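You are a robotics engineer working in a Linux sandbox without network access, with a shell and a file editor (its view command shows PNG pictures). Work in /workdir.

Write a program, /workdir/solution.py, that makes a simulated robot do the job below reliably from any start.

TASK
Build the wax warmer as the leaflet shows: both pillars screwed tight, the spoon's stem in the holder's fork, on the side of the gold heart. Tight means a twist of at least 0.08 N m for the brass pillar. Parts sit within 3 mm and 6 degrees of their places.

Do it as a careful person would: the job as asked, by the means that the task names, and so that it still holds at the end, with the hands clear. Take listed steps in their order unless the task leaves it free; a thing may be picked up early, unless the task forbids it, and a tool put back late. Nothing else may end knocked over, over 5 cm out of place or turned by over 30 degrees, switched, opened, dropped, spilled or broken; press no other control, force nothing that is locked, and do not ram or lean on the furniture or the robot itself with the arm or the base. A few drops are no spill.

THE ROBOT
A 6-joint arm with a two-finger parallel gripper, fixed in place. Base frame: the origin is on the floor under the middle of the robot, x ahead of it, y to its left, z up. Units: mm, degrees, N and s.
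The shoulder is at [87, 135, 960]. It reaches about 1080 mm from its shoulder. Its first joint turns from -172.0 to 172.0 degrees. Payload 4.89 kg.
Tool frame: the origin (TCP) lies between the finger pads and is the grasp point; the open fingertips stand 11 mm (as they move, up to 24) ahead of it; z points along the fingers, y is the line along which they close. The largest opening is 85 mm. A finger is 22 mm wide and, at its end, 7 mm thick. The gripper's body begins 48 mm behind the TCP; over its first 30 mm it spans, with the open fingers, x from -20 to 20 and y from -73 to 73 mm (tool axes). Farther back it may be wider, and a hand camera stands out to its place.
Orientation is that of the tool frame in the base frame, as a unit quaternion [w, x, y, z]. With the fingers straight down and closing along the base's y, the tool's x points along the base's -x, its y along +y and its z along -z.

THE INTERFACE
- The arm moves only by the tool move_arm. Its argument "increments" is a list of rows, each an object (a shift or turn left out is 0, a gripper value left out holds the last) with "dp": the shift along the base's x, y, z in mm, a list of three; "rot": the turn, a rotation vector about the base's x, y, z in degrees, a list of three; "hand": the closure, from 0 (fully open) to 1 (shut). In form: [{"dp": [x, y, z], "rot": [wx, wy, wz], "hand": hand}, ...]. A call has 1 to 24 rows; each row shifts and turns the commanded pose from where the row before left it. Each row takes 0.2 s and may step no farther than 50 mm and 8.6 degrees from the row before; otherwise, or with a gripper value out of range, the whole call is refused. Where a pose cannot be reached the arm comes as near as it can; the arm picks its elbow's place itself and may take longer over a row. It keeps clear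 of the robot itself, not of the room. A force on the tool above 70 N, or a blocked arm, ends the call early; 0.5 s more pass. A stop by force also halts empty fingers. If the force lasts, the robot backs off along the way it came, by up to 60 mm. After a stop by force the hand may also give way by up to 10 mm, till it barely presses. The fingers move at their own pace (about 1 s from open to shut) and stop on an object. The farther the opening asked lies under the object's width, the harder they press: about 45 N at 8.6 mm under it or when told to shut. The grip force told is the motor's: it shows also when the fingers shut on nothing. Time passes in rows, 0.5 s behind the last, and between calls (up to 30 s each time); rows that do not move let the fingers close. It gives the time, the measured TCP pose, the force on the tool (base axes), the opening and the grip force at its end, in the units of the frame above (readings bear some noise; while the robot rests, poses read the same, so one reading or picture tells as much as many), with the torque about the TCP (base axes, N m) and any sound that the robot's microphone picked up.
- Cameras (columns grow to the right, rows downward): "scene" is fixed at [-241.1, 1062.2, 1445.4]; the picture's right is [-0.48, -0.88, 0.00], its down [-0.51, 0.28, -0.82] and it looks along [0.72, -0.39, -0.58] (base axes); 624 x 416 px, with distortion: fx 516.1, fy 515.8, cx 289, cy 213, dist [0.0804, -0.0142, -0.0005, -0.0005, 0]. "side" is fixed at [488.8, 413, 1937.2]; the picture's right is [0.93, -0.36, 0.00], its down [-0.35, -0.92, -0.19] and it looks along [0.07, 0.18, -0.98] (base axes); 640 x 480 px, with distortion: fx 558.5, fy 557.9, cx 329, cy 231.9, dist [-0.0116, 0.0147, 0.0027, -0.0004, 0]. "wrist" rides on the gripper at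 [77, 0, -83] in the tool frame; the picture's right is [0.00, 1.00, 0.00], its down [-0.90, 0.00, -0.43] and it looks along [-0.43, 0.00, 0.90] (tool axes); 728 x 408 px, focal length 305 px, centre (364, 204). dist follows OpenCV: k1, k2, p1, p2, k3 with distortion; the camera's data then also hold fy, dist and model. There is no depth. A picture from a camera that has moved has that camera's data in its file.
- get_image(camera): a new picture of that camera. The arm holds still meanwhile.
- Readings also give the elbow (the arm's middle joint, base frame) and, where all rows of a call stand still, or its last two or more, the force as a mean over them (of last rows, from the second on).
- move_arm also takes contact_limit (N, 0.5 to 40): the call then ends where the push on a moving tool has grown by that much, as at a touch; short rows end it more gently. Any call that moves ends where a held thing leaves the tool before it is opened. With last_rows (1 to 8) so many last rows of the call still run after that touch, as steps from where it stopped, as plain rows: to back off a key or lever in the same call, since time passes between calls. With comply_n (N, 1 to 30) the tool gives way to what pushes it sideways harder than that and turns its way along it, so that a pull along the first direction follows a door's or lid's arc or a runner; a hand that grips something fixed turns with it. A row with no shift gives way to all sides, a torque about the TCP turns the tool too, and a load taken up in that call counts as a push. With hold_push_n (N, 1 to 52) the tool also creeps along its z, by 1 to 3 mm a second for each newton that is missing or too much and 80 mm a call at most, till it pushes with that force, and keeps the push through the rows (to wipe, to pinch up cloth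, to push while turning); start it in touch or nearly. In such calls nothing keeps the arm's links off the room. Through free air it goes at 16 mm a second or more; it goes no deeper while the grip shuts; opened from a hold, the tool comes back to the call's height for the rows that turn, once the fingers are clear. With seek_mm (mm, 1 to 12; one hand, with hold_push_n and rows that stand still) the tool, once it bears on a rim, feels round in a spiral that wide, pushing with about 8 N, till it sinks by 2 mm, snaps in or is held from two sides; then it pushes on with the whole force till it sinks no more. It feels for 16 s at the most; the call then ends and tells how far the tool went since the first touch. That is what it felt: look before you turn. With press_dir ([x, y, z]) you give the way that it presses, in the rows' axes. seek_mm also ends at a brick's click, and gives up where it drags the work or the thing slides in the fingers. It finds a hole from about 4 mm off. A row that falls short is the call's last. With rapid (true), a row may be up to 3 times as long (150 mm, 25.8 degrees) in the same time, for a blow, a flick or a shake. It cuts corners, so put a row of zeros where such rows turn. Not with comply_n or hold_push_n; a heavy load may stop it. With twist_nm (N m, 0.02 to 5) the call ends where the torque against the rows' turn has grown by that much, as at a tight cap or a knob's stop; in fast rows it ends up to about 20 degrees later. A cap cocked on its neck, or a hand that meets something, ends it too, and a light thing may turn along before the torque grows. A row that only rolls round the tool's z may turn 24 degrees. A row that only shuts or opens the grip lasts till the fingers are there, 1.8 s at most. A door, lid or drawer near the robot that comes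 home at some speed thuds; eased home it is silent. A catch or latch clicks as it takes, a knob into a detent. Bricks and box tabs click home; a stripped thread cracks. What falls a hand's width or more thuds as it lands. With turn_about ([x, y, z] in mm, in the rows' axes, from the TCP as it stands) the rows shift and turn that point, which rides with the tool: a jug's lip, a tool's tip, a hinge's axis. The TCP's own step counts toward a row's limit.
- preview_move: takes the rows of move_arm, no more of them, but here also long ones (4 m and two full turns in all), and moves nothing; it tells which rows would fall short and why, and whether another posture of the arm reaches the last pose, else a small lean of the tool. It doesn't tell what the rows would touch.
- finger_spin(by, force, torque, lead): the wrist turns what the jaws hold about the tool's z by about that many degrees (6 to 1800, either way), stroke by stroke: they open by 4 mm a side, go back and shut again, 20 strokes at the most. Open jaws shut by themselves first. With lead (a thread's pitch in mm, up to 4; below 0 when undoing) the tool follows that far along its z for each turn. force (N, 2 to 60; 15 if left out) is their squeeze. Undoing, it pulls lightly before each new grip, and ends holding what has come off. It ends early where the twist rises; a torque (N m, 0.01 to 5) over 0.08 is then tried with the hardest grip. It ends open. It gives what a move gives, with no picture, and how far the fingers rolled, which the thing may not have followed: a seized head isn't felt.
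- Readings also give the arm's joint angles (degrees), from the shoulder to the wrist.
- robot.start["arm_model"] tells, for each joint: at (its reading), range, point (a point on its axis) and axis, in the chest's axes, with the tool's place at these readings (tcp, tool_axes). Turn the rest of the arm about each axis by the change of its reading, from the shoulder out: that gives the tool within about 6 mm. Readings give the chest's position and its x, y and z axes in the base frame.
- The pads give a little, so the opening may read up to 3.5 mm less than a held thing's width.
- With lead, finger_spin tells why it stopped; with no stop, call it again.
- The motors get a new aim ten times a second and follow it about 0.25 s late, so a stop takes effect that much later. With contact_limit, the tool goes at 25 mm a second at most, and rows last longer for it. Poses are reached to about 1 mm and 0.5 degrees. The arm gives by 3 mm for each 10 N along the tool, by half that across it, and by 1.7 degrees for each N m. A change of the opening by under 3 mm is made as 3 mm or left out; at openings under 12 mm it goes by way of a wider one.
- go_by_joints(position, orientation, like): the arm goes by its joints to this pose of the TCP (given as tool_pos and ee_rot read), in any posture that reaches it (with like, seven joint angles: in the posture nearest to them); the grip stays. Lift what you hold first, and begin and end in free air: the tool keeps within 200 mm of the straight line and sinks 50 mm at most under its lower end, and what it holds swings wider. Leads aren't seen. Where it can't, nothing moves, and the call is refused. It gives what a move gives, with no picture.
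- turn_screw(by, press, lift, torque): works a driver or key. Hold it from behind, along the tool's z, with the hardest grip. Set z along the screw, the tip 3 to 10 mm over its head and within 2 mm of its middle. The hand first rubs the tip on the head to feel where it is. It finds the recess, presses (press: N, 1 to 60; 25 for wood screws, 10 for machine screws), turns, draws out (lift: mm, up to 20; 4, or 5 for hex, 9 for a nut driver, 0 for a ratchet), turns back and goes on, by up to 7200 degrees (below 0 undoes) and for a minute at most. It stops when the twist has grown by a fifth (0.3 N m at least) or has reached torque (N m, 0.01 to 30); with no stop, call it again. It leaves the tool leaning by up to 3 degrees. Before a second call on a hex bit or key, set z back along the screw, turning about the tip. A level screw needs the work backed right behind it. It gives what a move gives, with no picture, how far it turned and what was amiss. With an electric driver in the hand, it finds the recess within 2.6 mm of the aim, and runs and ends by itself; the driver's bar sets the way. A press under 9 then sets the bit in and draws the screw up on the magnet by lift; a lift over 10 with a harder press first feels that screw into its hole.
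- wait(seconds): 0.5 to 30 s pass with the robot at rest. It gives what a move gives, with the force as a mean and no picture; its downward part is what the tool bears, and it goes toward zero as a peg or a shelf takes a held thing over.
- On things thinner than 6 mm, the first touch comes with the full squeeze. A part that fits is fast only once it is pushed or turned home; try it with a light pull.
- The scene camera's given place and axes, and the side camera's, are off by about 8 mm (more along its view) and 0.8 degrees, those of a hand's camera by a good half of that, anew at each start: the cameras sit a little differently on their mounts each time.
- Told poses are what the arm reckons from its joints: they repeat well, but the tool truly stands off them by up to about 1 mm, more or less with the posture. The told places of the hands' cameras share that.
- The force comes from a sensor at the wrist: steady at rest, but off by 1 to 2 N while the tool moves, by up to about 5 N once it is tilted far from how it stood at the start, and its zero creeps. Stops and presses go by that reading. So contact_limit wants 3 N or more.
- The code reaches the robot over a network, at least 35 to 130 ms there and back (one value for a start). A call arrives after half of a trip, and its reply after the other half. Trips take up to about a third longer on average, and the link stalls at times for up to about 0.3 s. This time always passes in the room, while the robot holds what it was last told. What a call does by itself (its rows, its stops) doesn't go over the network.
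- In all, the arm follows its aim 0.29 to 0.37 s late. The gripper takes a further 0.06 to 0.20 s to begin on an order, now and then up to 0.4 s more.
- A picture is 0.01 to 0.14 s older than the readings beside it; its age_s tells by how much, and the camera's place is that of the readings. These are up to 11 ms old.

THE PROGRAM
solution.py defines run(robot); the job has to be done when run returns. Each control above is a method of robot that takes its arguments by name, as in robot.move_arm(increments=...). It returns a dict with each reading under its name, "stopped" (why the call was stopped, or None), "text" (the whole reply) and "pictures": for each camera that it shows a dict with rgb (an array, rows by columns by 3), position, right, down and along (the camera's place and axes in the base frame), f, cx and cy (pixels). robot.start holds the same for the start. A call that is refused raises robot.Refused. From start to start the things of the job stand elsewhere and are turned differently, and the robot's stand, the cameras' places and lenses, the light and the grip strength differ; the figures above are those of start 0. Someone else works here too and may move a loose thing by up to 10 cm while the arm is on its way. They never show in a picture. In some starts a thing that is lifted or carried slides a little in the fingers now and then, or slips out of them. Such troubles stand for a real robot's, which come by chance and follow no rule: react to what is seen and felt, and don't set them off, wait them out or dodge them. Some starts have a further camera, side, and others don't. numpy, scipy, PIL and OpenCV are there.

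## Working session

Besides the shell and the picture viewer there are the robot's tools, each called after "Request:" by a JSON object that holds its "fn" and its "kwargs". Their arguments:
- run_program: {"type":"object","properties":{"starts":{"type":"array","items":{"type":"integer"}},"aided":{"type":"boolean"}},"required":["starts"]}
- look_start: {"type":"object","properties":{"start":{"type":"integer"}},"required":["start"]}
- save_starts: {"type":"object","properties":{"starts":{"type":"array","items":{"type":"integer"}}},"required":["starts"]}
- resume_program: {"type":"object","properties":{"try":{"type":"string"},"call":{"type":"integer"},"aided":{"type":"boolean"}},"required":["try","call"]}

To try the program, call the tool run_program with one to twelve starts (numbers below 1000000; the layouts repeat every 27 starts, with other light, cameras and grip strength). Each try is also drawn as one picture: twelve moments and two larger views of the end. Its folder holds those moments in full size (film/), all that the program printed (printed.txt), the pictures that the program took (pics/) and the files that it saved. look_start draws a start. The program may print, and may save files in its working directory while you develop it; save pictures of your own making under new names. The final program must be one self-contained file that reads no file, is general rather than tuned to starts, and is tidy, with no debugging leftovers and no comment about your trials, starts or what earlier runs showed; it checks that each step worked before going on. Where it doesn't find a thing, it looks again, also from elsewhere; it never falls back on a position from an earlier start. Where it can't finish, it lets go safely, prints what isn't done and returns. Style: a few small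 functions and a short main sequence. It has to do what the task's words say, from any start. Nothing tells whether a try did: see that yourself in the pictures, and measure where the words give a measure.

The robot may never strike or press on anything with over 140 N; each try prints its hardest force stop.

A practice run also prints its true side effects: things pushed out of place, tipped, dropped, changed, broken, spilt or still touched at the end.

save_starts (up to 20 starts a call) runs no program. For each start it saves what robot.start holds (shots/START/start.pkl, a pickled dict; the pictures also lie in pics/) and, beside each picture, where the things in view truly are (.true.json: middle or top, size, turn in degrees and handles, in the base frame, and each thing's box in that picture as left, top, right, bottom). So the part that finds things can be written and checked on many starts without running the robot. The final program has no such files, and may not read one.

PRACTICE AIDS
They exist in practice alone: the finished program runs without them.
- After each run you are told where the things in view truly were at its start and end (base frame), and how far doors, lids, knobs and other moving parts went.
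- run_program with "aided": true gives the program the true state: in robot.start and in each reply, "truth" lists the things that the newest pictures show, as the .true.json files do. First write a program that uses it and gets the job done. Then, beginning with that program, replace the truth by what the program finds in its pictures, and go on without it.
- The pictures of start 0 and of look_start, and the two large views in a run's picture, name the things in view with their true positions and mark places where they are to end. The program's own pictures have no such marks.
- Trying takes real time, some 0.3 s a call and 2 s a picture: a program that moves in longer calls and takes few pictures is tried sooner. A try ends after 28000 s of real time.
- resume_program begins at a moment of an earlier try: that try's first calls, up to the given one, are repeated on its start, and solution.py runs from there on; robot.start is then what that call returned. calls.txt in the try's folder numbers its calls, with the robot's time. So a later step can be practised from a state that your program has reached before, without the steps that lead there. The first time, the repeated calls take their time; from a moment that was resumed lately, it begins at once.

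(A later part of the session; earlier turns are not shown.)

```bash
cd /workdir && cat src/b3_sight.py
```

```text
# ---------------------------------------------------------------- sight

# Weights on the logarithms of red, green and blue: steps in these sums are free of exposure and colour cast.
COLOURS = {"dark": (0, -0.3, 0), "bright": (0, 0.3, 0), "pale": (-0.75, 0, 1),
           "brass": (-0.5, 1.1, -0.6), "red": (1, -1.6, 0.6), "wine": (0.45, -0.9, 0.27)}

SURE, CLEAR, LIKELY, FAINT, NOTHING = 0.66, 0.55, 0.45, 0.35, 0.2  # shares of an outline that the pictures bear out


class View:
    """A picture, with its camera's pose and what is in the way: the fingers (with a margin in mm), and patches."""

    def __init__(self, picture, mount=pose(), fingers=(), margin=1):
        self.fingers = [ConvexHull(piece).equations - [0, 0, 0, margin] for piece in fingers]
        self.camera = frame(picture["position"], picture["along"], picture["right"]) @ mount
        self.focal, self.centre = picture["f"], np.array([picture["cx"], picture["cy"]])
        self.bulge = picture.get("dist", [0])[0]
        logs = cv2.GaussianBlur(np.log(np.float32(picture["rgb"]) + 12), (0, 0), 0.6)
        self.shades = {colour: logs @ np.float32(weights) for colour, weights in COLOURS.items()}
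        glint = np.clip((cv2.blur(picture["rgb"][..., 1], (3, 3)) - 170.0) / 40, 0, 1)
        closed = cv2.morphologyEx(self.shades["brass"], cv2.MORPH_CLOSE, disc(6))
        self.shades["brass"] += glint * (closed - self.shades["brass"])
        self.shades["fine"] = abs(self.shades["dark"] - cv2.medianBlur(self.shades["dark"], 5))
        self.clear = np.pad(np.ones(np.subtract(logs.shape[:2], 8), np.float32), 4)

    def project(self, points):
        local = apply(inv(self.camera), points)
        flat = local[..., :2] / np.maximum(local[..., 2:], 5)
        return flat * (1 + self.bulge * np.sum(flat ** 2, -1, keepdims=True)) * self.focal + self.centre

    def shows(self, points):
        shown = sample(self.clear, self.project(points)) > 0.5
        for faces in self.fingers:
            near, far = (at @ faces[:, :3].T + faces[:, 3] for at in (spot(self.camera), points))
            crossing = near / (near - far + 1e-12)
            shown &= np.where(far < near, crossing, 0).max(-1) > np.where(far < near, 1, crossing).min(-1)
        return shown

    def cover(self, pieces, margin=4):
        for piece in pieces:
            hull = cv2.convexHull(np.int32(self.project(piece)))
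            cv2.fillConvexPoly(self.clear, hull, 0)
            cv2.polylines(self.clear, [hull], True, 0, 2 * margin)
        return self

    def outline(self, pieces):
        """Points on the pieces' joint silhouette, their pixels, and the outward normals there."""
        points = np.concatenate(pieces)
        pixels = self.project(points)
        corner, size = pixels.min(0) - 4, np.ptp(pixels, axis=0) + 8
        zoom = min(3, 1200 / size.max())
        inside = np.zeros(np.int32(size[::-1] * zoom) + 1, np.uint8)
        drawn, ends, done = np.float32((pixels - corner) * zoom), [], 0
        for piece in pieces:
            hull = done + cv2.convexHull(drawn[done:done + len(piece)], returnPoints=False)[:, 0]
            cv2.fillConvexPoly(inside, np.int32(drawn[hull] * 16), 1, shift=4)
            ends += zip(hull, [*hull[1:], hull[0]])
            done += len(piece)
        first, last = np.transpose(ends)
        run = np.r_[0, np.cumsum(norm(pixels[last] - pixels[first], axis=1))]
        edge, part = np.divmod(np.interp(np.arange(0.1, run[-1], 2), run, np.arange(len(run))), 1)
        first, last = first[np.int32(edge)], last[np.int32(edge)]
        normals = unit((pixels[last] - pixels[first]) @ [[0, -1], [1, 0]])
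        points = points[first] + part[:, None] * (points[last] - points[first])
        pixels = self.project(points)
        keep = ~sample(inside, (pixels + np.multiply.outer([0.8, 2], normals) - corner) * zoom).any(0)
        return points[keep], pixels[keep], normals[keep]

    def edges(self, colour, pixels, normals, reach):
        """How far along each normal the colour ends, and how plain that edge is (0 to 1)."""
        offsets = np.arange(-reach - 1, reach + 1.1, 0.25)
        profiles = sample(self.shades[colour], pixels[:, None] + offsets[:, None] * normals[:, None])
        slopes = -4 * gaussian_filter1d(profiles, 2.5, axis=1, order=1, mode="nearest")
        best = np.argmax(slopes * np.exp(-0.4 * (offsets / reach) ** 2), axis=1)
        return offsets[best], np.clip(slopes[np.arange(len(best)), best] / 0.04 - 0.3, 0, 1)


def disc(radius):
    return cv2.getStructuringElement(cv2.MORPH_ELLIPSE, (2 * radius + 1,) * 2)


def sample(image, pixels):
    return map_coordinates(image, [pixels[..., 1], pixels[..., 0]], order=1)


def fit(views, part, guess, slack=(30, 30), reaches=(8, 6, 4, 3, 2, 2), calibrate=False):
    """Moves the part from the guess (slack: mm, degrees) till its outlines lie on the pictures' edges.

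    Returns its pose and the share of its outline that is borne out. With calibrate, the views' cameras
    move as well, all alike on their mounts. The unknowns are the part's shift and turn, the camera's,
    and for each outline how much blur swells it.
    """
    T, swells = guess, np.eye(len(part.looks))
    stiffness = 1 / np.r_[np.repeat([*slack, *((10, 2) if calibrate else (1e-4, 1e-4))], 3), [0.4] * len(swells)]
    for reach in reaches:
        middle, rows = spot(T, part.middle), []
        for view in views:
            for swell, (colour, pieces) in zip(swells, part.looks):
                points, pixels, normals = view.outline(moved(T, pieces))
                local = apply(inv(view.camera), points)
                pull = np.c_[view.focal * normals, np.sum(normals * (view.centre - pixels), 1)] / local[:, 2:]
                push = pull @ view.camera[:3, :3].T
                rows.append(np.c_[push, np.radians(np.cross(points - middle, push)),
                                  -pull, -np.radians(np.cross(local, pull)), np.tile(swell, (len(points), 1)),
                                  np.transpose(view.edges(colour, pixels, normals, reach)), view.shows(points)])
        rows = np.concatenate(rows)
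        J, (offsets, plain, clear) = rows[:, :-3], rows[:, -3:].T
        strayed, step = np.zeros((2, len(stiffness)))
        strayed[:6] = np.r_[middle - spot(guess, part.middle), turn_of(T @ inv(guess))]
        for scale in reach * np.array([1, 0.5, 0.3, 0.3]):
            weights = clear * plain / (1 + ((offsets - J @ step) / scale) ** 2) ** 2 / reach
            step = np.linalg.solve(J.T * weights @ J + np.diag(stiffness ** 2),
                                   J.T * weights @ offsets - stiffness ** 2 * strayed)
        T = pose(middle + step[:3], step[3:6]) @ pose(-middle) @ T
        for view in views if calibrate else []:
            view.camera = view.camera @ pose(step[6:9], step[9:12])
    return T, np.sum(clear * plain * (np.abs(offsets - J @ step) < 1)) / np.sum(np.maximum(clear, 0.1))


def sightings(views, part, rest, floor, places):
    """Yields poses at which the part, at this rest on the floor, looks like the pictures: the best first.

    The places are a grid of points on the floor, in its frame and 2 mm apart.
    """
    height = np.concatenate(moved(rest, part.looks[0][1]))[:, 2].mean()
    points = apply(floor, places + height * Z)
    pixels = [view.project(points) for view in views]
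    weights = [view.shows(points) / norm(points - spot(view.camera), axis=-1) ** 12 for view in views]
    total = np.sum(weights, 0)
    yaws = np.arange(0, 360, 360 if part.round and rest[2, 2] > 0.9 else 10)
    scores = np.zeros((len(yaws), *total.shape), np.float32)
    for colour, pieces in part.looks:
        plan = sum(sample(view.shades[colour], at) * weight for view, at, weight in zip(views, pixels, weights))
        plan = plan / np.maximum(total, 1e-60)
        plan = np.float32(np.where(total > 0, plan, np.median(plan[total > 0])))
        for score, yaw in zip(scores, yaws):
            inside = np.zeros((131, 131), np.float32)
            for piece in moved(turn(Z, yaw) @ rest, pieces):
                cv2.fillConvexPoly(inside, cv2.convexHull(np.int32(piece[:, :2] * 8 + 65 * 16)), 1, shift=4)
            inside, around = (mask / mask.sum() for mask in (inside, cv2.dilate(inside, disc(4)) - inside))
            mean, square = (cv2.filter2D(plan ** power, -1, (inside + around) / 2) for power in (1, 2))
            score += cv2.filter2D(plan, -1, inside - around) / np.sqrt(square - mean ** 2 + 0.05 ** 2)
    best = scores.max(0) * (total > 0)
    while best.max() > 0:
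        cell = np.unravel_index(np.argmax(best), best.shape)
        yield floor @ pose(places[cell], yaws[np.argmax(scores[:, *cell])] * Z) @ rest
        best[norm(places - places[cell], axis=-1) < 10 + part.size / 5] = 0


def marked(views, part, lies):
    """Whether the mark of the part's upper side shows at this pose: from -1 (no) over 0 (can't tell) to 1 (yes)."""
    views = [view for view in views if angle(lies[:3, 2], unit(spot(view.camera) - spot(lies))) < 78]
    if part.mark is None or not views:
        return 0
    at, around = ([sample(view.shades[part.mark.colour], view.project(apply(lies, points))) for view in views]
                  for points in (part.mark.points, part.mark.around))
    return np.clip(np.mean(np.max(at, 1) - np.median(around, 1)) / part.mark.least - 1, -1, 1)


def grid(xs, ys):
    return np.stack(np.meshgrid(np.arange(*xs, 2.0), np.arange(*ys, 2.0), [0]), -1)[:, :, 0]


def best_fit(views, part, guess, tries=14):
    """Like fit, but also from poses round the best one so far, some of them turned end for end."""
    random = np.random.default_rng(0)
    best, best_support = guess, 0
    for k in range(tries):
        middle = spot(best, part.middle)
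        shake = random.normal(0, [4, 4, 4, 14, 14, 4]) * (k > 1)
        start = pose(middle + shake[:3], shake[3:]) @ turn(Z, 180 * (k % 4 == 1)) @ pose(-middle) @ best
        T, support = fit(views, part, start, reaches=(10, 8, 6, 4, 3, 3, 2, 2)[3 * (k % 3 == 0):])
        if support > best_support and abs(T[2, 2] - guess[2, 2]) < 0.7 and abs(T[2, 3] - guess[2, 3]) < 30:
            best, best_support = T, support
    return best, best_support


def search(views, part, *floors):
    """The part's likeliest pose on these floors (a frame and its places), and the share of its outline borne out."""
    best = None, 0
    for guess in chain(*[islice(sightings(views, part, rest, *floor), 5) for floor in floors for rest in part.rests]):
        showing = [view for view in views if view.shows(apply(guess, [part.middle]))[0]] or views
        best = max(best, best_fit(showing, part, guess), key=lambda found: found[1])
        if best[1] > SURE:
            break
    return best




def filled(views, colour, cells):
    """For each cell, how well the pictures agree that a small thing of this colour is there (0 to 1)."""
    votes = []
    for view in views:
        shade = sample(cv2.morphologyEx(view.shades[colour], cv2.MORPH_TOPHAT, disc(35)), view.project(cells))
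        votes.append(np.where(view.shows(cells), np.clip(shade / 0.25, 0.1, 1), 0.5))
    return np.prod(votes, 0) ** (2 / len(views))


def tumbles(views, part, floor, count=20000):
    """Yields poses at any attitude above this point that the part's colour fills in the pictures: the best first."""
    reach, random = part.size, np.random.default_rng(0)
    cells = floor + np.moveaxis(np.mgrid[-reach:reach:3, -reach:reach:3, 0:reach + 40:3], 0, -1)
    hull = filled(views, part.looks[0][0], cells)
    inner = random.permutation(np.concatenate([0.8 * piece + 0.2 * piece.mean(0) for piece in part.pieces]))[:80]
    middles = random.normal(random.choice(cells.reshape(-1, 3), count, p=hull.ravel() ** 2 / np.sum(hull ** 2)), 8)
    poses = pose(middles, Rotation.random(count, random).as_rotvec(degrees=True)) @ pose(-part.middle)

    def fill(poses):
        return map_coordinates(blurred, (apply(poses, inner) - cells[0, 0, 0]).T / 3, order=1).mean(0)

    for spread in np.geomspace(8, 1, 8):
        blurred = gaussian_filter(hull, spread / 6)
        poses = poses[np.argsort(-fill(poses))[:len(poses) // 2]]
        for _ in range(int(24 / spread)):
            shift, swing = random.normal(0, spread, (2, len(poses), 3))
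            shaken = poses @ pose(part.middle + shift / 2, swing * 90 / part.size) @ pose(-part.middle)
            poses = np.where((fill(shaken) > fill(poses))[:, None, None], shaken, poses)
    while len(poses):
        best = poses[np.argmax(fill(poses))]
        yield best
        poses = poses[norm(apply(poses, inner) - apply(best, inner), axis=-1).mean(1) > 6]


def search_fallen(views, part, floor):
    """The part's likeliest pose at any attitude above this point, and the share of its silhouette borne out."""
    def best_of(guesses):
        fits = [fit(views, part.fallen, guess, (10, 15), (5, 4, 3, 2, 2)) for guess in guesses]
        return max(fits, key=lambda found: found[1] + 0.06 * marked(views, part, found[0]))

    lies, pivot = best_of(islice(tumbles(views, part, floor), 10))[0], pose(part.top / 2 * Z)
    return best_of(lies @ pivot @ turn(Z, half) @ turn(Y, roll) @ inv(pivot)
                   for half in (0, 180) for roll in range(0, 360, 30))
```

```bash
cd /workdir && cat src/c_arm.py src/d_room.py
```

```text
# ---------------------------------------------------------------- the arm

class Kinematics:
    """The arm's joints, from the model that the robot gives of itself."""

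    def __init__(self, start):
        model = start["arm_model"]
        self.live = [i for i, axis in enumerate(model["axis"]) if np.any(axis)]
        self.rest, self.range, self.axes, points = (
            np.array(model[key])[self.live] for key in ("at", "range", "axis", "point"))
        self.points = points + start["chest position"]
        self.tool = frame(np.add(model["tcp"], start["chest position"]),
                          model["tool_axes"][2], model["tool_axes"][0])

    def forward(self, joints):
        """Tool poses, and each joint's point and axis, for a stack of joint angles."""
        T, points, axes = np.eye(4), [], []
        for point, axis, change in zip(self.points, self.axes, (joints - self.rest).T):
            T = T @ pose(point) @ turn(axis, change) @ pose(-point)
            points.append(spot(T, point))
            axes.append(T[:, :3, :3] @ axis)
        return T @ self.tool, np.stack(points, 1), np.stack(axes, 1)

    def inverse(self, goals):
        """Joint angles for a stack of tool poses, and which of them lie well within reach."""
        goals = np.asarray(goals)
        bearing = lambda T: np.degrees(np.arctan2(T[..., 1, 3], T[..., 0, 3]))
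        joints = np.tile([0.0, 45, 70, 110, 90, 0], (len(goals), 1))
        joints[:, 0] = bearing(goals) - 7
        for step in range(25):
            T, points, axes = self.forward(joints)
            if step == 0:
                side = np.swapaxes(T[:, :3, :3], 1, 2) @ goals[:, :3, :3]
                joints[:, 5] = np.degrees(np.arctan2(side[:, 1, 0] - side[:, 0, 1], side[:, 0, 0] + side[:, 1, 1]))
                continue
            error = np.c_[spot(goals) - spot(T), 200 * np.radians(turn_of(goals @ inv(T)))]
            J = np.concatenate([np.cross(axes, spot(T)[:, None] - points), 200 * axes], 2)
            change = np.linalg.solve(J @ np.swapaxes(J, 1, 2) + 25 * np.eye(6), J @ error[..., None])
            joints += np.clip(np.degrees(change[..., 0]), -20, 20)
            joints[:, 2] = np.maximum(joints[:, 2], 8)
        joints[:, 5] = (joints[:, 5] + 180) % 360 - 180
        low, high = self.range[:, 0] + [5, 5, 14, 5, 0, 5], self.range[:, 1] - 5
        low[4], high[4] = 28, 140  # beyond these the wrist lines up, or the hand meets the forearm
        return joints, (norm(error, axis=1) < 0.5) & np.all((low < joints) & (joints < high), 1)

    def drawn_in(self, tools):
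        """The tool poses, brought a little nearer where the arm would have to stretch out fully."""
        tools = np.array(tools)
        for _ in range(5):
            tools[self.inverse(tools)[0][:, 2] < 15, :2, 3] *= 0.995
        return tools


class Arm:
    """Moves the tool, and keeps its commanded pose (aim) and the last readings."""

    def __init__(self, robot):
        self.robot, self.kin = robot, Kinematics(robot.start)
        self.note(robot.start)

    def note(self, reply):
        w, x, y, z = reply["ee_rot"]
        self.aim = self.tool = pose(reply["tool_pos"], Rotation.from_quat([x, y, z, w]).as_rotvec(degrees=True))
        self.reply, self.opening = reply, reply["opening"]

    def move(self, *goals, step=45, opening=None, **options):
        """Goes through these poses along straight lines; False if the arm stopped or fell short."""
        rows, last = [], self.aim
        for goal in goals:
            shift, swing = spot(goal) - spot(last), turn_of(goal @ inv(last))
            count = int(np.ceil(max(norm(shift) / step, norm(swing) / 8.3, 1)))
            rows += [{"dp": (shift / count).tolist(), "rot": (swing / count).tolist()}] * count
            last = goal
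        if opening is not None:
            rows[0] = {**rows[0], "hand": float(np.clip(1 - opening / 85, 0, 1))}
        for first in range(0, len(rows), 24):
            batch = rows[first:first + 24]
            if any(goal is not self.aim for goal in goals):
                if "would fall short" in (preview := self.robot.preview_move(increments=batch)):
                    raise Trouble(preview["text"])
            self.note(self.robot.move_arm(increments=batch, **options))
            if self.reply["stopped"] or any(key.startswith("out of reach") for key in self.reply):
                'contact_limit' in options or 'seek_mm' in options or say('   halt', brief(self.reply))  #dev
                return False
        self.aim = last
        return True

    def go(self, *goals, **options):
        if not self.move(*goals, **options):
            raise Trouble(self.reply["stopped"] or "it is out of reach")

    def route(self, goal):
        """Poses from the aim to the goal with the joints turning evenly, never below the straight line."""
        (first, last), _ = self.kin.inverse([self.aim, goal])
        for count in range(2, 200):
            path = self.kin.forward(np.linspace(first, last, count))[0]
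            path[:, 2, 3] = np.maximum(path[:, 2, 3], np.linspace(self.aim[2, 3], goal[2, 3], count))
            path[0], path[-1] = self.aim, goal
            if (norm(np.diff(spot(path), axis=0), axis=1).max() < 38
                    and norm(turn_of(path[1:] @ inv(path[:-1])), axis=1).max() < 8.2):
                return path
        raise Trouble("there is no way to that pose")

    def grip(self, opening):
        self.move(self.aim, opening=opening)
        return self.opening

    def holds(self):
        """Whether something is between the fingers, once they have had the time to close."""
        self.settle(1.5)
        return self.opening > 2 and self.reply["finger_force"] > 2

    def press(self, **aid):
        """Pushes down lightly with what the hand holds."""
        self.note(self.robot.move_arm(increments=[{"dp": [0, 0, 0]}] * 8, hold_push_n=7, press_dir=[0, 0, -1], **aid))

    def settle(self, seconds=0.5):
        self.note(self.robot.wait(seconds=seconds))


# ---------------------------------------------------------------- room for the hand

CAMERA = frame([77, 0, -84], [-0.431, 0, 0.902], Y)
BODY = (box((-22, 22), (-45, 45), (-100, -45)) + box((63, 100), (-25, 25), (-117, -80))
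        + box((-56, 66), (-19, 19), (-121, -82)) + prism(circle(43, count=8), -90, -190))
WRIST = np.concatenate([circle(radius, z, count=10) for radius, z in ((90, 0), (80, -60), (45, -110))])
GAPS = {11: 0, 5: -5}  # how much wider than a part the fingers open to take it, and what that is worth
RELEASE = 22  # and to let it go
OPEN = 85
MARGINS = {1: 0, 2: 4, 4: 8, 7: 10, 12: 11}  # room round the hand in mm, and what it is worth
Plan = namedtuple("Plan", "worth grasp goal grip opening", defaults=[-np.inf] + [None] * 4)


def hand(*openings):
    """Points all over the gripper, in the tool frame."""
    pieces = BODY + [piece for opening in openings for piece in fingers(opening)]
    lines = [np.linspace(piece[:, None], piece[None], 6).reshape(-1, 3) for piece in pieces]
    return np.unique(np.concatenate(lines).round(1), axis=0)


def backed(tool, distance=40):
    """The tool drawn back from what it holds: half upwards, half along its fingers."""
    tool = tool.copy()
    tool[..., :3, 3] += distance * unit(Z - tool[..., :3, 2])
    return tool


def lean(tools):
    """What it costs to have the fingers lean from the vertical."""
    tilt = angle(tools[..., :3, 2], -Z)
    return np.where(tilt < 75, (tilt / 25) ** 2, np.inf)


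class Room:
    """How high things stand round the site, on a millimetre grid, once for each of the margins."""

    def __init__(self, kin, site, pieces):
        self.kin, self.to_grid = kin, pose([750, 600, 0]) @ inv(site)
        heights = np.full((1100, 1500), DESK, np.float32)
        for piece in sorted(moved(self.to_grid, pieces), key=lambda piece: piece[:, 2].max()):
            cv2.fillConvexPoly(heights, cv2.convexHull(np.int32(piece[:, :2].round())), float(piece[:, 2].max()))
        self.heights = {margin: cv2.dilate(heights, disc(margin)) for margin in MARGINS}

    def sunk(self, points, margin):
        """For each of a stack of point sets, how deep it lies under the heights."""
        x, y, z = apply(self.to_grid, points).T
        return np.max(self.heights[margin][np.int32(y + 0.5).clip(0, 1099), np.int32(x + 0.5).clip(0, 1499)] - z, 0)

    def body(self, tools, points):
        """The points (tool frame) and the wrist at each tool pose, and whether the arm gets there."""
        joints, reached = self.kin.inverse(tools)
        wrist = (self.kin.forward(joints)[1][:, 3:5, None] + WRIST).reshape(len(tools), -1, 3)
        return np.concatenate([apply(tools, points), wrist], 1), reached

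    def ease(self, tools, points):
        """How well each tool pose would do: roomy and upright is good, and -inf stands for not at all."""
        ease = np.full(len(tools), -np.inf)
        free = np.flatnonzero((lean(tools) < np.inf) & (self.sunk(apply(tools, points[points[:, 2] > 5]), 1) < 0))
        for batch in np.array_split(free, len(free) // 200 + 1) if len(free) else []:
            (low, reached), (high, left) = (self.body(T, points) for T in (tools[batch], backed(tools[batch])))
            swept = np.concatenate([low, 0.7 * low + 0.3 * high], 1)
            for margin, worth in MARGINS.items():
                ease[batch[reached & left & (self.sunk(swept, margin) < 0)]] = worth
        return ease - lean(tools)

    def plan(self, part, lies, goal, tried):
        """The best way to take the part, as it lies, to the goal. Grasps like those tried before count for less."""
        goals = goal @ turn(Z, np.arange(0, 360, 15 if part.round else 360))
        best, roomy = Plan(), max(MARGINS.values())
        for grip, gap in product(part.grips, GAPS):
            takes, worth = lies @ grip.tools, grip.worth + GAPS[gap]
            for change in (inv(grasp) @ grip.tools for grasp in tried):
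                worth -= 2.5 * (norm(spot(change), axis=1) + norm(turn_of(change), axis=1) / 2 < 8)
            to_come = roomy - np.min([lean(goal @ grip.tools) for goal in goals], 0)
            hopeful = worth + roomy - lean(takes) + to_come > best.worth
            worth[~hopeful] = -np.inf
            worth[hopeful] += self.ease(takes[hopeful], hand(grip.width, grip.width + gap))
            points = hand(grip.width, grip.width + RELEASE)
            for k in np.argsort(-worth - to_come)[:30]:
                if worth[k] + to_come[k] > best.worth:
                    total = worth[k] + self.ease(goals @ grip.tools[k], points)
                    if total.max() > best.worth:
                        best = Plan(total.max(), grip.tools[k], goals[np.argmax(total)], grip, grip.width + gap)
        return best
```

```bash
cd /workdir && cat src/e_job.py
```

```text
# ---------------------------------------------------------------- looking about

ATTEMPTS = 15  # rounds of looking and acting, for each part
Thing = namedtuple("Thing", "part lies")
EVERYWHERE, NEARBY = grid((-480, 520), (-310, 260)), grid((-140, 140), (-140, 140))


def pieces_of(things):
    return [piece for part, lies in things for piece in moved(lies, part.pieces)]


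def tidied(part, lies):
    """The pose with a round part's x axis pointing down, or away from the robot where the part stands upright."""
    return frame(spot(lies), lies[:3, 2], spot(lies) * [1, 1, 0] / 4000 - Z) if part.round else lies


def upright(part, lies):
    """Whether the part has its upper side up, if it has one."""
    return part.mark is None or angle(lies[:3, 2], Z) < 40


def apart(part, lies, goal):
    """How far the part is from the goal, in mm and in degrees."""
    swing = angle(lies[:3, 2], goal[:3, 2]) if part.round else norm(turn_of(lies @ inv(goal)))
    return np.array([norm(spot(lies, part.middle) - spot(goal, part.middle)), swing])


class Workplace:
    """Knows where the base and the parts are, and moves the hand among them."""

    def __init__(self, robot, missing):
        self.robot, self.arm, self.mount = robot, Arm(robot), pose()
        self.missing, self.built, self.loose, self.held = list(missing), [], [], None
        scene = View(robot.start["pictures"]["scene"]).camera
        middle = spot(scene) + scene[:3, 2] * (BASE_HEIGHT - scene[2, 3]) / scene[2, 2]
        self.set_base(frame(middle, Z, np.cross(middle, Z)))

    def set_base(self, base):
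        base = frame(spot(base), Z, base[:3, 0])
        self.built = [Thing(part, base @ inv(self.base) @ lies) for part, lies in self.built]
        self.base, self.site = base, base @ turn(Z, 180 * (base[:3, 1] @ spot(base) < 0))
        self.remap()

    def remap(self, *more):
        fixed = moved(self.site, STANDS + BACKDROP + BASE.pieces)
        self.room = Room(self.arm.kin, self.site, fixed + pieces_of([*self.built, *self.loose, *more]))

    def travel(self, goal, opening=None):
        """Takes the hand, and what it holds, to the goal, over whatever stands in the way."""
        bulk = np.concatenate([hand(self.arm.opening), *pieces_of([self.held] if self.held else [])])
        path = self.arm.route(goal)
        lifts = maximum_filter1d(self.room.sunk(self.room.body(path, bulk)[0], 12) + 12, 3).clip(0)
        path = list(self.arm.kin.drawn_in([raised(tool, lift) for tool, lift in zip(path, lifts)]))
        up, down = path[:1] * 2 * int(lifts[0] > 0), [path[-1], goal] * int(lifts[-1] > 0)
        self.arm.go(*up, *path[1:], *down, opening=opening, step=20 if self.held else 45)

    def picture(self):
        self.arm.settle()
        return View(self.robot.get_image(camera="wrist")["pictures"]["wrist"], self.mount,
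                    moved(self.arm.tool, fingers(self.arm.opening)), 1 if spot(self.mount).any() else 7)

    def look(self, target, distance, yaw=0, pitch=25):
        """A picture of the target from about this far; with no yaw, from the robot's side."""
        tools = np.array([
            pose(target, turn_of(self.site)) @ turn(Z, 180 + yaw * share) @ turn(X, 188 - pitch - flatter)
            @ pose(-distance * farther * Z) @ turn(X, -8) @ inv(CAMERA)
            for flatter, farther, share in product((0, -10, 8, 16, 24, 32), (1, 1.25, 1.5), (1, 0.7, 0.4))])
        points, reached = self.room.body(tools, hand(OPEN))
        free = reached & (self.room.sunk(points, 12) < -12)
        if not free.any():
            raise Trouble("there is no room to look from")
        self.travel(tools[np.argmax(free)], OPEN)
        return self.picture()

    def overview(self, yaw=0):
        places = (-280, -110), (-100, 20), (0, -130), (120, 20), (280, -110)
        return [self.look(spot(self.site, [x, y, BOARD]), 380, yaw) for x, y in places]

    def spot_base(self, near):
        """The base's rough pose. Two pictures must agree on it, which rules out its prints on the leaflet."""
        views = [self.look(spot(near, side * X), 400) for side in (-90, 90)]
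        for guess in islice(sightings(views, BASE, pose(), near, EVERYWHERE), 5):
            (first, support), (second, more) = (best_fit([view], BASE, guess) for view in views)
            say('base first', support, more, spot(first), turn_of(first), apart(BASE, first, second))  #dev
            if min(support, more) > LIKELY and all(apart(BASE, first, second) < [30, 12]):
                return first if support > more else second
        raise Trouble("the base is not there")

    def calibrate(self):
        """Finds the base's exact pose and how the camera sits on the hand, from pictures all round the base."""
        ways = (100, 25), (45, 48), (0, 17), (-45, 48), (-100, 25)
        views = self.overview() + [self.look(spot(self.base), 200, *way) for way in ways]
        told = views[0].camera @ inv(self.mount)
        base, support = fit([view.cover(pieces_of(self.built)) for view in views], BASE, self.base,
                            reaches=(12, 10, 8, 6, 4, 3, 2, 2, 2), calibrate=True)
        if support < LIKELY:
            raise Trouble("the pictures of the base do not agree")
        self.mount = inv(told) @ views[0].camera
        self.set_base(base)
        say('base', support, spot(base), turn_of(base), 'mount', spot(self.mount), turn_of(self.mount), err(BASE, base))  #dev

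    def find_base(self):
        for near in [self.site @ pose([x, y, 0]) for x in (0, 250, -250) for y in (-80, -220)]:
            with suppress(Trouble):
                self.set_base(self.spot_base(near))
                return self.calibrate()
        raise Trouble("the base is nowhere to be seen")

    def sight_base(self, views, *things):
        """Corrects the base's pose from these pictures, if it shows round the things and what is built."""
        views = [view.cover(pieces_of([*self.built, *things]), 2) for view in views]
        base, support = fit(views, BASE, self.base, (0.3, 0.1), (5, 3, 2, 2))
        say('  base now', support, rel(self.base, base), err(BASE, base))  #dev
        if support > FAINT:
            self.set_base(base)

    def survey(self, yaw):
        """Notes the likeliest place of each part that is still missing, on the desk or fallen on the warmer."""
        views = [view.cover(pieces_of(self.built), 1) for view in self.overview(yaw)]
        support = fit(views, BASE, self.base, (0.3, 0.1), (3, 2))[1]  #dev
        say('  base in survey', support)  #dev
        if fit(views, BASE, self.base, (0.3, 0.1), (3, 2))[1] < FAINT:
            self.find_base()
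        views = [view.cover(moved(self.site, BACKDROP), 1) for view in views]
        floors = [(raised(self.site, z), places) for z, places in ((BOARD, EVERYWHERE), (20, NEARBY), (55, NEARBY))]
        self.loose = []
        for part in sorted(self.missing, key=[SPOON, HOLDER, LIGHT, PILLAR].index):
            lies, support = search(views, part, *floors)
            say('  survey', part.name, support, err(part, lies))  #dev
            if support > FAINT:
                self.loose.append(Thing(part, lies))
            if support > CLEAR:
                views = [view.cover(moved(lies, part.pieces), 1) for view in views]
        self.remap()

    def recognise(self, views, part, guess, doubt):
        """The part, or its fallen self, as these pictures show it near the guess; None if it isn't there."""
        lies, support = best_fit(views, part, guess)
        say('  inspect', part.name, support, err(part, lies), rel(self.base, lies), 'mark', float(marked(views, part, lies)))  #dev
        support *= upright(part, lies)
        if doubt and (support < CLEAR or marked(views, part, lies) < 0):
            pillars = pieces_of(thing for thing in self.built if thing.part is PILLAR)
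            floor = np.r_[spot(lies, part.middle)[:2], self.site[2, 3] + DESK]
            fallen, more = search_fallen([view.cover(pillars, 1) for view in views], part, floor)
            say('  fallen', part.name, more, err(part, fallen), rel(self.base, fallen))  #dev
            if more > max(support, CLEAR):
                if not upright(part, fallen):
                    return Thing(part.fallen, fallen)
                lies, support = best_fit(views, part, fallen)
        if support < part.enough:
            return None
        if doubt and marked(views, part, lies) < 0:
            return Thing(part.fallen, lies @ pose(part.top * Z, 180 * Y))
        return Thing(part, lies)

    def inspect(self, part, guess, attempt, doubt):
        """Like recognise, from new close pictures all round the guess. Attempts vary the view."""
        self.remap(Thing(part, guess))
        views = [self.look(spot(guess, part.middle), 195, yaw, 33) for yaw in (-70, 15 * (attempt % 3 - 1), 70)]
        thing = self.recognise(views, part, guess, doubt)
        if thing and norm(spot(thing.lies) - spot(self.base)) < 90:
            self.sight_base(views, thing)
        return thing and Thing(thing.part, tidied(*thing))

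    def find(self, part, guess, attempt, doubt):
        """Inspects the part: at the guess, or else wherever one of its kind lies. In doubt, it may have fallen over."""
        if guess is not None and (seen := self.inspect(part, guess, attempt, doubt)):
            return seen
        self.survey((0, 40, -40)[attempt % 3])
        alike = [thing for thing in self.loose if thing.part is part]
        alike.sort(key=lambda thing: norm(spot(thing.lies) - spot(self.base)), reverse=attempt % 3 == 2)
        for thing in alike:
            if seen := self.inspect(*thing, attempt, doubt or attempt > 0):
                self.loose = [other for other in self.loose if other is not thing]
                return seen
        raise Trouble("it is nowhere to be seen")


# ---------------------------------------------------------------- handling the parts

class Job(Workplace):
    def spare(self, part):
        """A pose in which the part lies on a free patch of the desk, in front of the board."""
        patches = np.array([self.site @ pose([x, -175, DESK]) for x in (0, -140, 140, -280, 280)])
        free = self.room.sunk(apply(patches, grid((-70, 70), (-60, 60)).reshape(-1, 3) + Z), 12) < 0
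        lies = turn(Z, -90 * part.round) @ part.rests[0]
        return patches[np.argmax(free)] @ pose(-spot(lies, part.middle) * [1, 1, 0]) @ lies

    def take(self, part, lies, plan, tried):
        """Grips the part as planned, after a last look, and lifts it."""
        if plan.grasp is None:
            raise Trouble("there is no room for the hand")
        say('  plan', plan.worth, 'tilt', angle((lies @ plan.grasp)[:3, 2], -Z), angle(plan.grasp[:3, 2], -Z), 'open', plan.opening, 'grasp', spot(plan.grasp), 'tool x', plan.grasp[:3, 0])  #dev
        tried.append(plan.grasp)
        self.remap(Thing(part, lies))
        self.travel(backed(lies @ plan.grasp), plan.opening)
        now, support = fit([self.picture()], part, lies, (0.3, 0.3), (4, 3, 2, 2))
        say('  last look', support, rel(lies, now))  #dev
        if support < NOTHING or apart(part, now, lies)[0] > 3:
            raise Trouble("it has moved")
        tool = now @ plan.grasp
        if not self.arm.move(tool, step=4, contact_limit=6) and norm(spot(self.arm.tool) - spot(tool)) > 2.5:
            raise Trouble("something is in the fingers' way")
        self.arm.grip(plan.grip.shut)
        say('  gripped', rel(tool, self.arm.tool), brief(self.arm.reply))  #dev
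        if abs(self.arm.opening - plan.grip.width + 1) > 3.5:
            raise Trouble("the fingers did not close on it as they should")
        self.held = Thing(part, inv(plan.grasp))
        self.lift(tool)
        meddle(self, plan)  #dev

    def lift(self, tool):
        """Raises what the hand has gripped till it is clear of all; if it catches, lowers it again and lets go."""
        self.remap()
        corners = apply(tool @ self.held.lies, self.held.part.corners)
        height = max(self.room.sunk(corners[None], 2)[0] + 10, 30)
        if not self.arm.move(*self.arm.kin.drawn_in([raised(tool, height)]), step=5, contact_limit=9):
            if self.arm.holds():
                self.arm.move(tool, step=5, contact_limit=9)
                self.let_go()
            raise Trouble("it slipped or caught as it was lifted")

    def sight_held(self, view):
        """Sees how the part sits in the fingers, where it may have slid or swung."""
        part, lies = self.held
        best = fit([view], part, self.arm.tool @ lies, (1, 2))
        if best[1] < SURE and part is not LIGHT:
            pads = pose((fingertip(self.arm.opening) - 5) * Z)
            guesses = [self.arm.tool @ pads @ turn(Y, swing) @ turn(X, roll) @ inv(pads) @ lies
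                       for swing in range(-100, 101, 10) for roll in range(-60, 61, 30)]
            slid = max((fit([view], part, guess, (2, 6)) for guess in guesses), key=lambda found: found[1])
            best = slid if slid[1] > best[1] + 0.08 else best
        say('  in hand', best[1], rel(lies, inv(self.arm.tool) @ best[0]), 'prior', err(part, self.arm.tool @ lies), 'fit', err(part, best[0]))  #dev
        if best[1] < FAINT:
            raise Trouble("it does not show in the fingers")
        self.held = Thing(part, inv(self.arm.tool) @ best[0])
        self.sight_base([view], Thing(part, best[0]))

    def line_up(self, goal):
        """Hovers with the held part squarely over the goal, and gives the tool's pose for the goal."""
        place, height = inv(self.base) @ goal, self.held.part.entry + 14
        for _ in range(3):
            self.travel(raised(goal @ inv(self.held.lies), height))
            self.sight_held(self.picture())
            goal = self.base @ place
            tool = goal @ inv(self.held.lies)
            if all(apart(self.held.part, self.arm.tool @ self.held.lies, raised(goal, height)) < [6, 5]):
                self.arm.go(raised(tool, height - 6), step=3, contact_limit=6)
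                return tool
            if self.room.ease(raised(tool, 3)[None], hand(self.arm.opening))[0] == -np.inf:
                break
        raise Trouble("it has slid too far in the fingers")

    def seat(self, tool):
        """Lowers the held part into its seat; where it bears on a rim, lets it give way, and then feels round."""
        self.arm.move(raised(tool, -2), step=1, contact_limit=4)
        say('  lowered', rel(tool, self.arm.tool, True), brief(self.arm.reply))  #dev
        for aid in ({"comply_n": 2}, {"seek_mm": 4}):
            if self.arm.tool[2, 3] > tool[2, 3] + 2 and self.held.part is not SPOON:  # a push would lever that out
                self.arm.press(**aid)
                say('  pressed' if 'comply_n' in aid else '  sought', rel(tool, self.arm.tool, True), brief(self.arm.reply))  #dev
        self.let_go()

    def lay_down(self, goal):
        """Lays the held part on the desk, as nearly in this pose as the hand allows, and gives its pose there."""
        part, lies = self.held
        level = goal @ inv(lies)
        yaws, tips = np.transpose(list(product(range(-135, 181, 45), range(0, 181, 3))))
        tools = turn(Z, yaws) @ turn(unit(np.cross(level[:3, 2], -Z) + level[:3, 1] / 100), tips) @ level
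        topple = -0.7 * tips[:, None] * tools[:, :3, 2]  # set down on its edge, it falls towards the hand
        tools[:, :3, 3] += spot(goal, part.middle) - spot(tools @ lies, part.middle) - topple
        tools[:, 2, 3] += self.site[2, 3] + DESK - apply(tools @ lies, part.corners)[..., 2].min(1)
        worth = self.room.ease(tools, hand(self.arm.opening)) - tips / 2 - abs(yaws) / 15
        if worth.max() == -np.inf:
            raise Trouble("there is no room to lay it down")
        tool = tools[np.argmax(worth)]
        self.travel(raised(tool, 60))
        self.arm.move(raised(tool, -6), step=3, contact_limit=4)
        say('  laid down', yaws[np.argmax(worth)], tips[np.argmax(worth)], rel(tool, self.arm.tool, True), brief(self.arm.reply))  #dev
        self.let_go()
        return tool @ lies

    def let_go(self):
        self.arm.grip(min(self.arm.opening + RELEASE, OPEN))
        self.held = None
        self.arm.move(*self.arm.kin.drawn_in([backed(self.arm.aim)]), step=15)

    def free_hand(self):
        """After a mishap: sets down what the hand still holds, and draws back."""
        if self.arm.holds() and self.held:
            with suppress(Trouble):
                self.lay_down(self.spare(self.held.part))
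                return
            if self.arm.holds():
                height = self.arm.aim[2, 3] - self.site[2, 3] - DESK
                self.arm.move(raised(self.arm.aim, -height), step=3, contact_limit=4)
        self.let_go()

    def rescue(self, part, lies, tried):
        """Takes a fallen part wherever the hand can, and lays it on the desk, as nearly upright as may be."""
        self.remap()
        spare, plan = self.spare(part), self.room.plan(part, lies, raised(lies, 100), tried)
        self.take(part, lies, plan, tried)
        self.lay_down(spare)

    def bring(self, part, lies, goal, tried):
        """Puts the part at the goal or, if that is awkward, where it is easier to take. Gives its new pose if known."""
        self.remap()
        spare, plan, detour = self.spare(part), self.room.plan(part, lies, goal, tried), Plan()
        if plan.worth < 15 and norm(spot(lies) - spot(spare)) > 40:
            detour = self.room.plan(part, lies, spare, tried)
        if detour.worth > plan.worth:
            self.take(part, lies, detour, tried)
            return self.lay_down(detour.goal)
        if plan.grasp is None:
            return self.rescue(part.fallen, lies, tried)
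        self.take(part, lies, plan, tried)
        self.seat(self.line_up(plan.goal))
        return goal

    def tighten(self, pillar):
        """Screws down the pillar that stands on its stud, in this pose, till the twist rises."""
        tool = pose(spot(pillar, 66 * Z), turn_of(self.site)) @ frame([0, 0, 0], -Z, -Y)
        self.travel(raised(tool, 40), 34)
        self.arm.settle()
        self.arm.go(tool, step=4, contact_limit=5)
        for _ in range(3):
            self.arm.note(self.robot.finger_spin(by=1800, force=20, torque=0.25, lead=PITCH))
            say('  spun', rel(tool, self.arm.tool, True), brief(self.arm.reply))  #dev
            if "twist" in (self.arm.reply["stopped"] or ""):
                self.arm.go(raised(self.arm.aim, 45), step=15)
                return
        raise Trouble("it does not get tight")

    def install(self, part, place):
        """Works on the part till the pictures show it in its place, and a pillar is tight."""
        guess, tried, tight, mishap = None, [], part is not PILLAR, False
        for attempt in range(ATTEMPTS):
            say(part.name, attempt)  #dev
            try:
                found, lies = self.find(part, guess, attempt, mishap or attempt > 1)
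                guess = goal = self.base @ pose(place)
                start = raised(goal, THREAD * (part is PILLAR))
                if found is not part:
                    guess = self.rescue(found, lies, tried)
                elif tight and all(apart(part, lies, goal) < [2.5, 4.5]):
                    self.built.append(Thing(part, goal))
                    self.missing.remove(part)
                    return self.remap()
                elif part is PILLAR and all(apart(part, lies, start) < [9, 12]):
                    self.tighten(start)
                    tight = True
                else:
                    tight = part is not PILLAR
                    guess = self.bring(part, lies, start, tried)
            except (Trouble, self.robot.Refused) as trouble:
                print(f"The {part.name}: {trouble}.")
                mishap = True
                with suppress(Trouble, self.robot.Refused):
                    self.free_hand()
        raise Trouble(f"the {part.name} will not go into its place")


STEPS = [(LIGHT, [0, 0, -5]), (PILLAR, [50, 0, 0]), (PILLAR, [-50, 0, 0]), (HOLDER, [0, 0, 55]), (SPOON, [0, 0, 61.7])]


def run(robot):
    robot = spy(robot)  #dev
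    job = Job(robot, [part for part, _ in STEPS])
    try:
        job.find_base()
        for part, place in STEPS:
            job.install(part, place)
        print("The wax warmer is built.")
    except (Trouble, robot.Refused) as trouble:
        print(f"Not done: {', '.join(part.name for part in job.missing)} ({trouble}).")
    with suppress(Trouble, robot.Refused):
        job.travel(raised(job.arm.aim, 80))
    summary()  #dev
```

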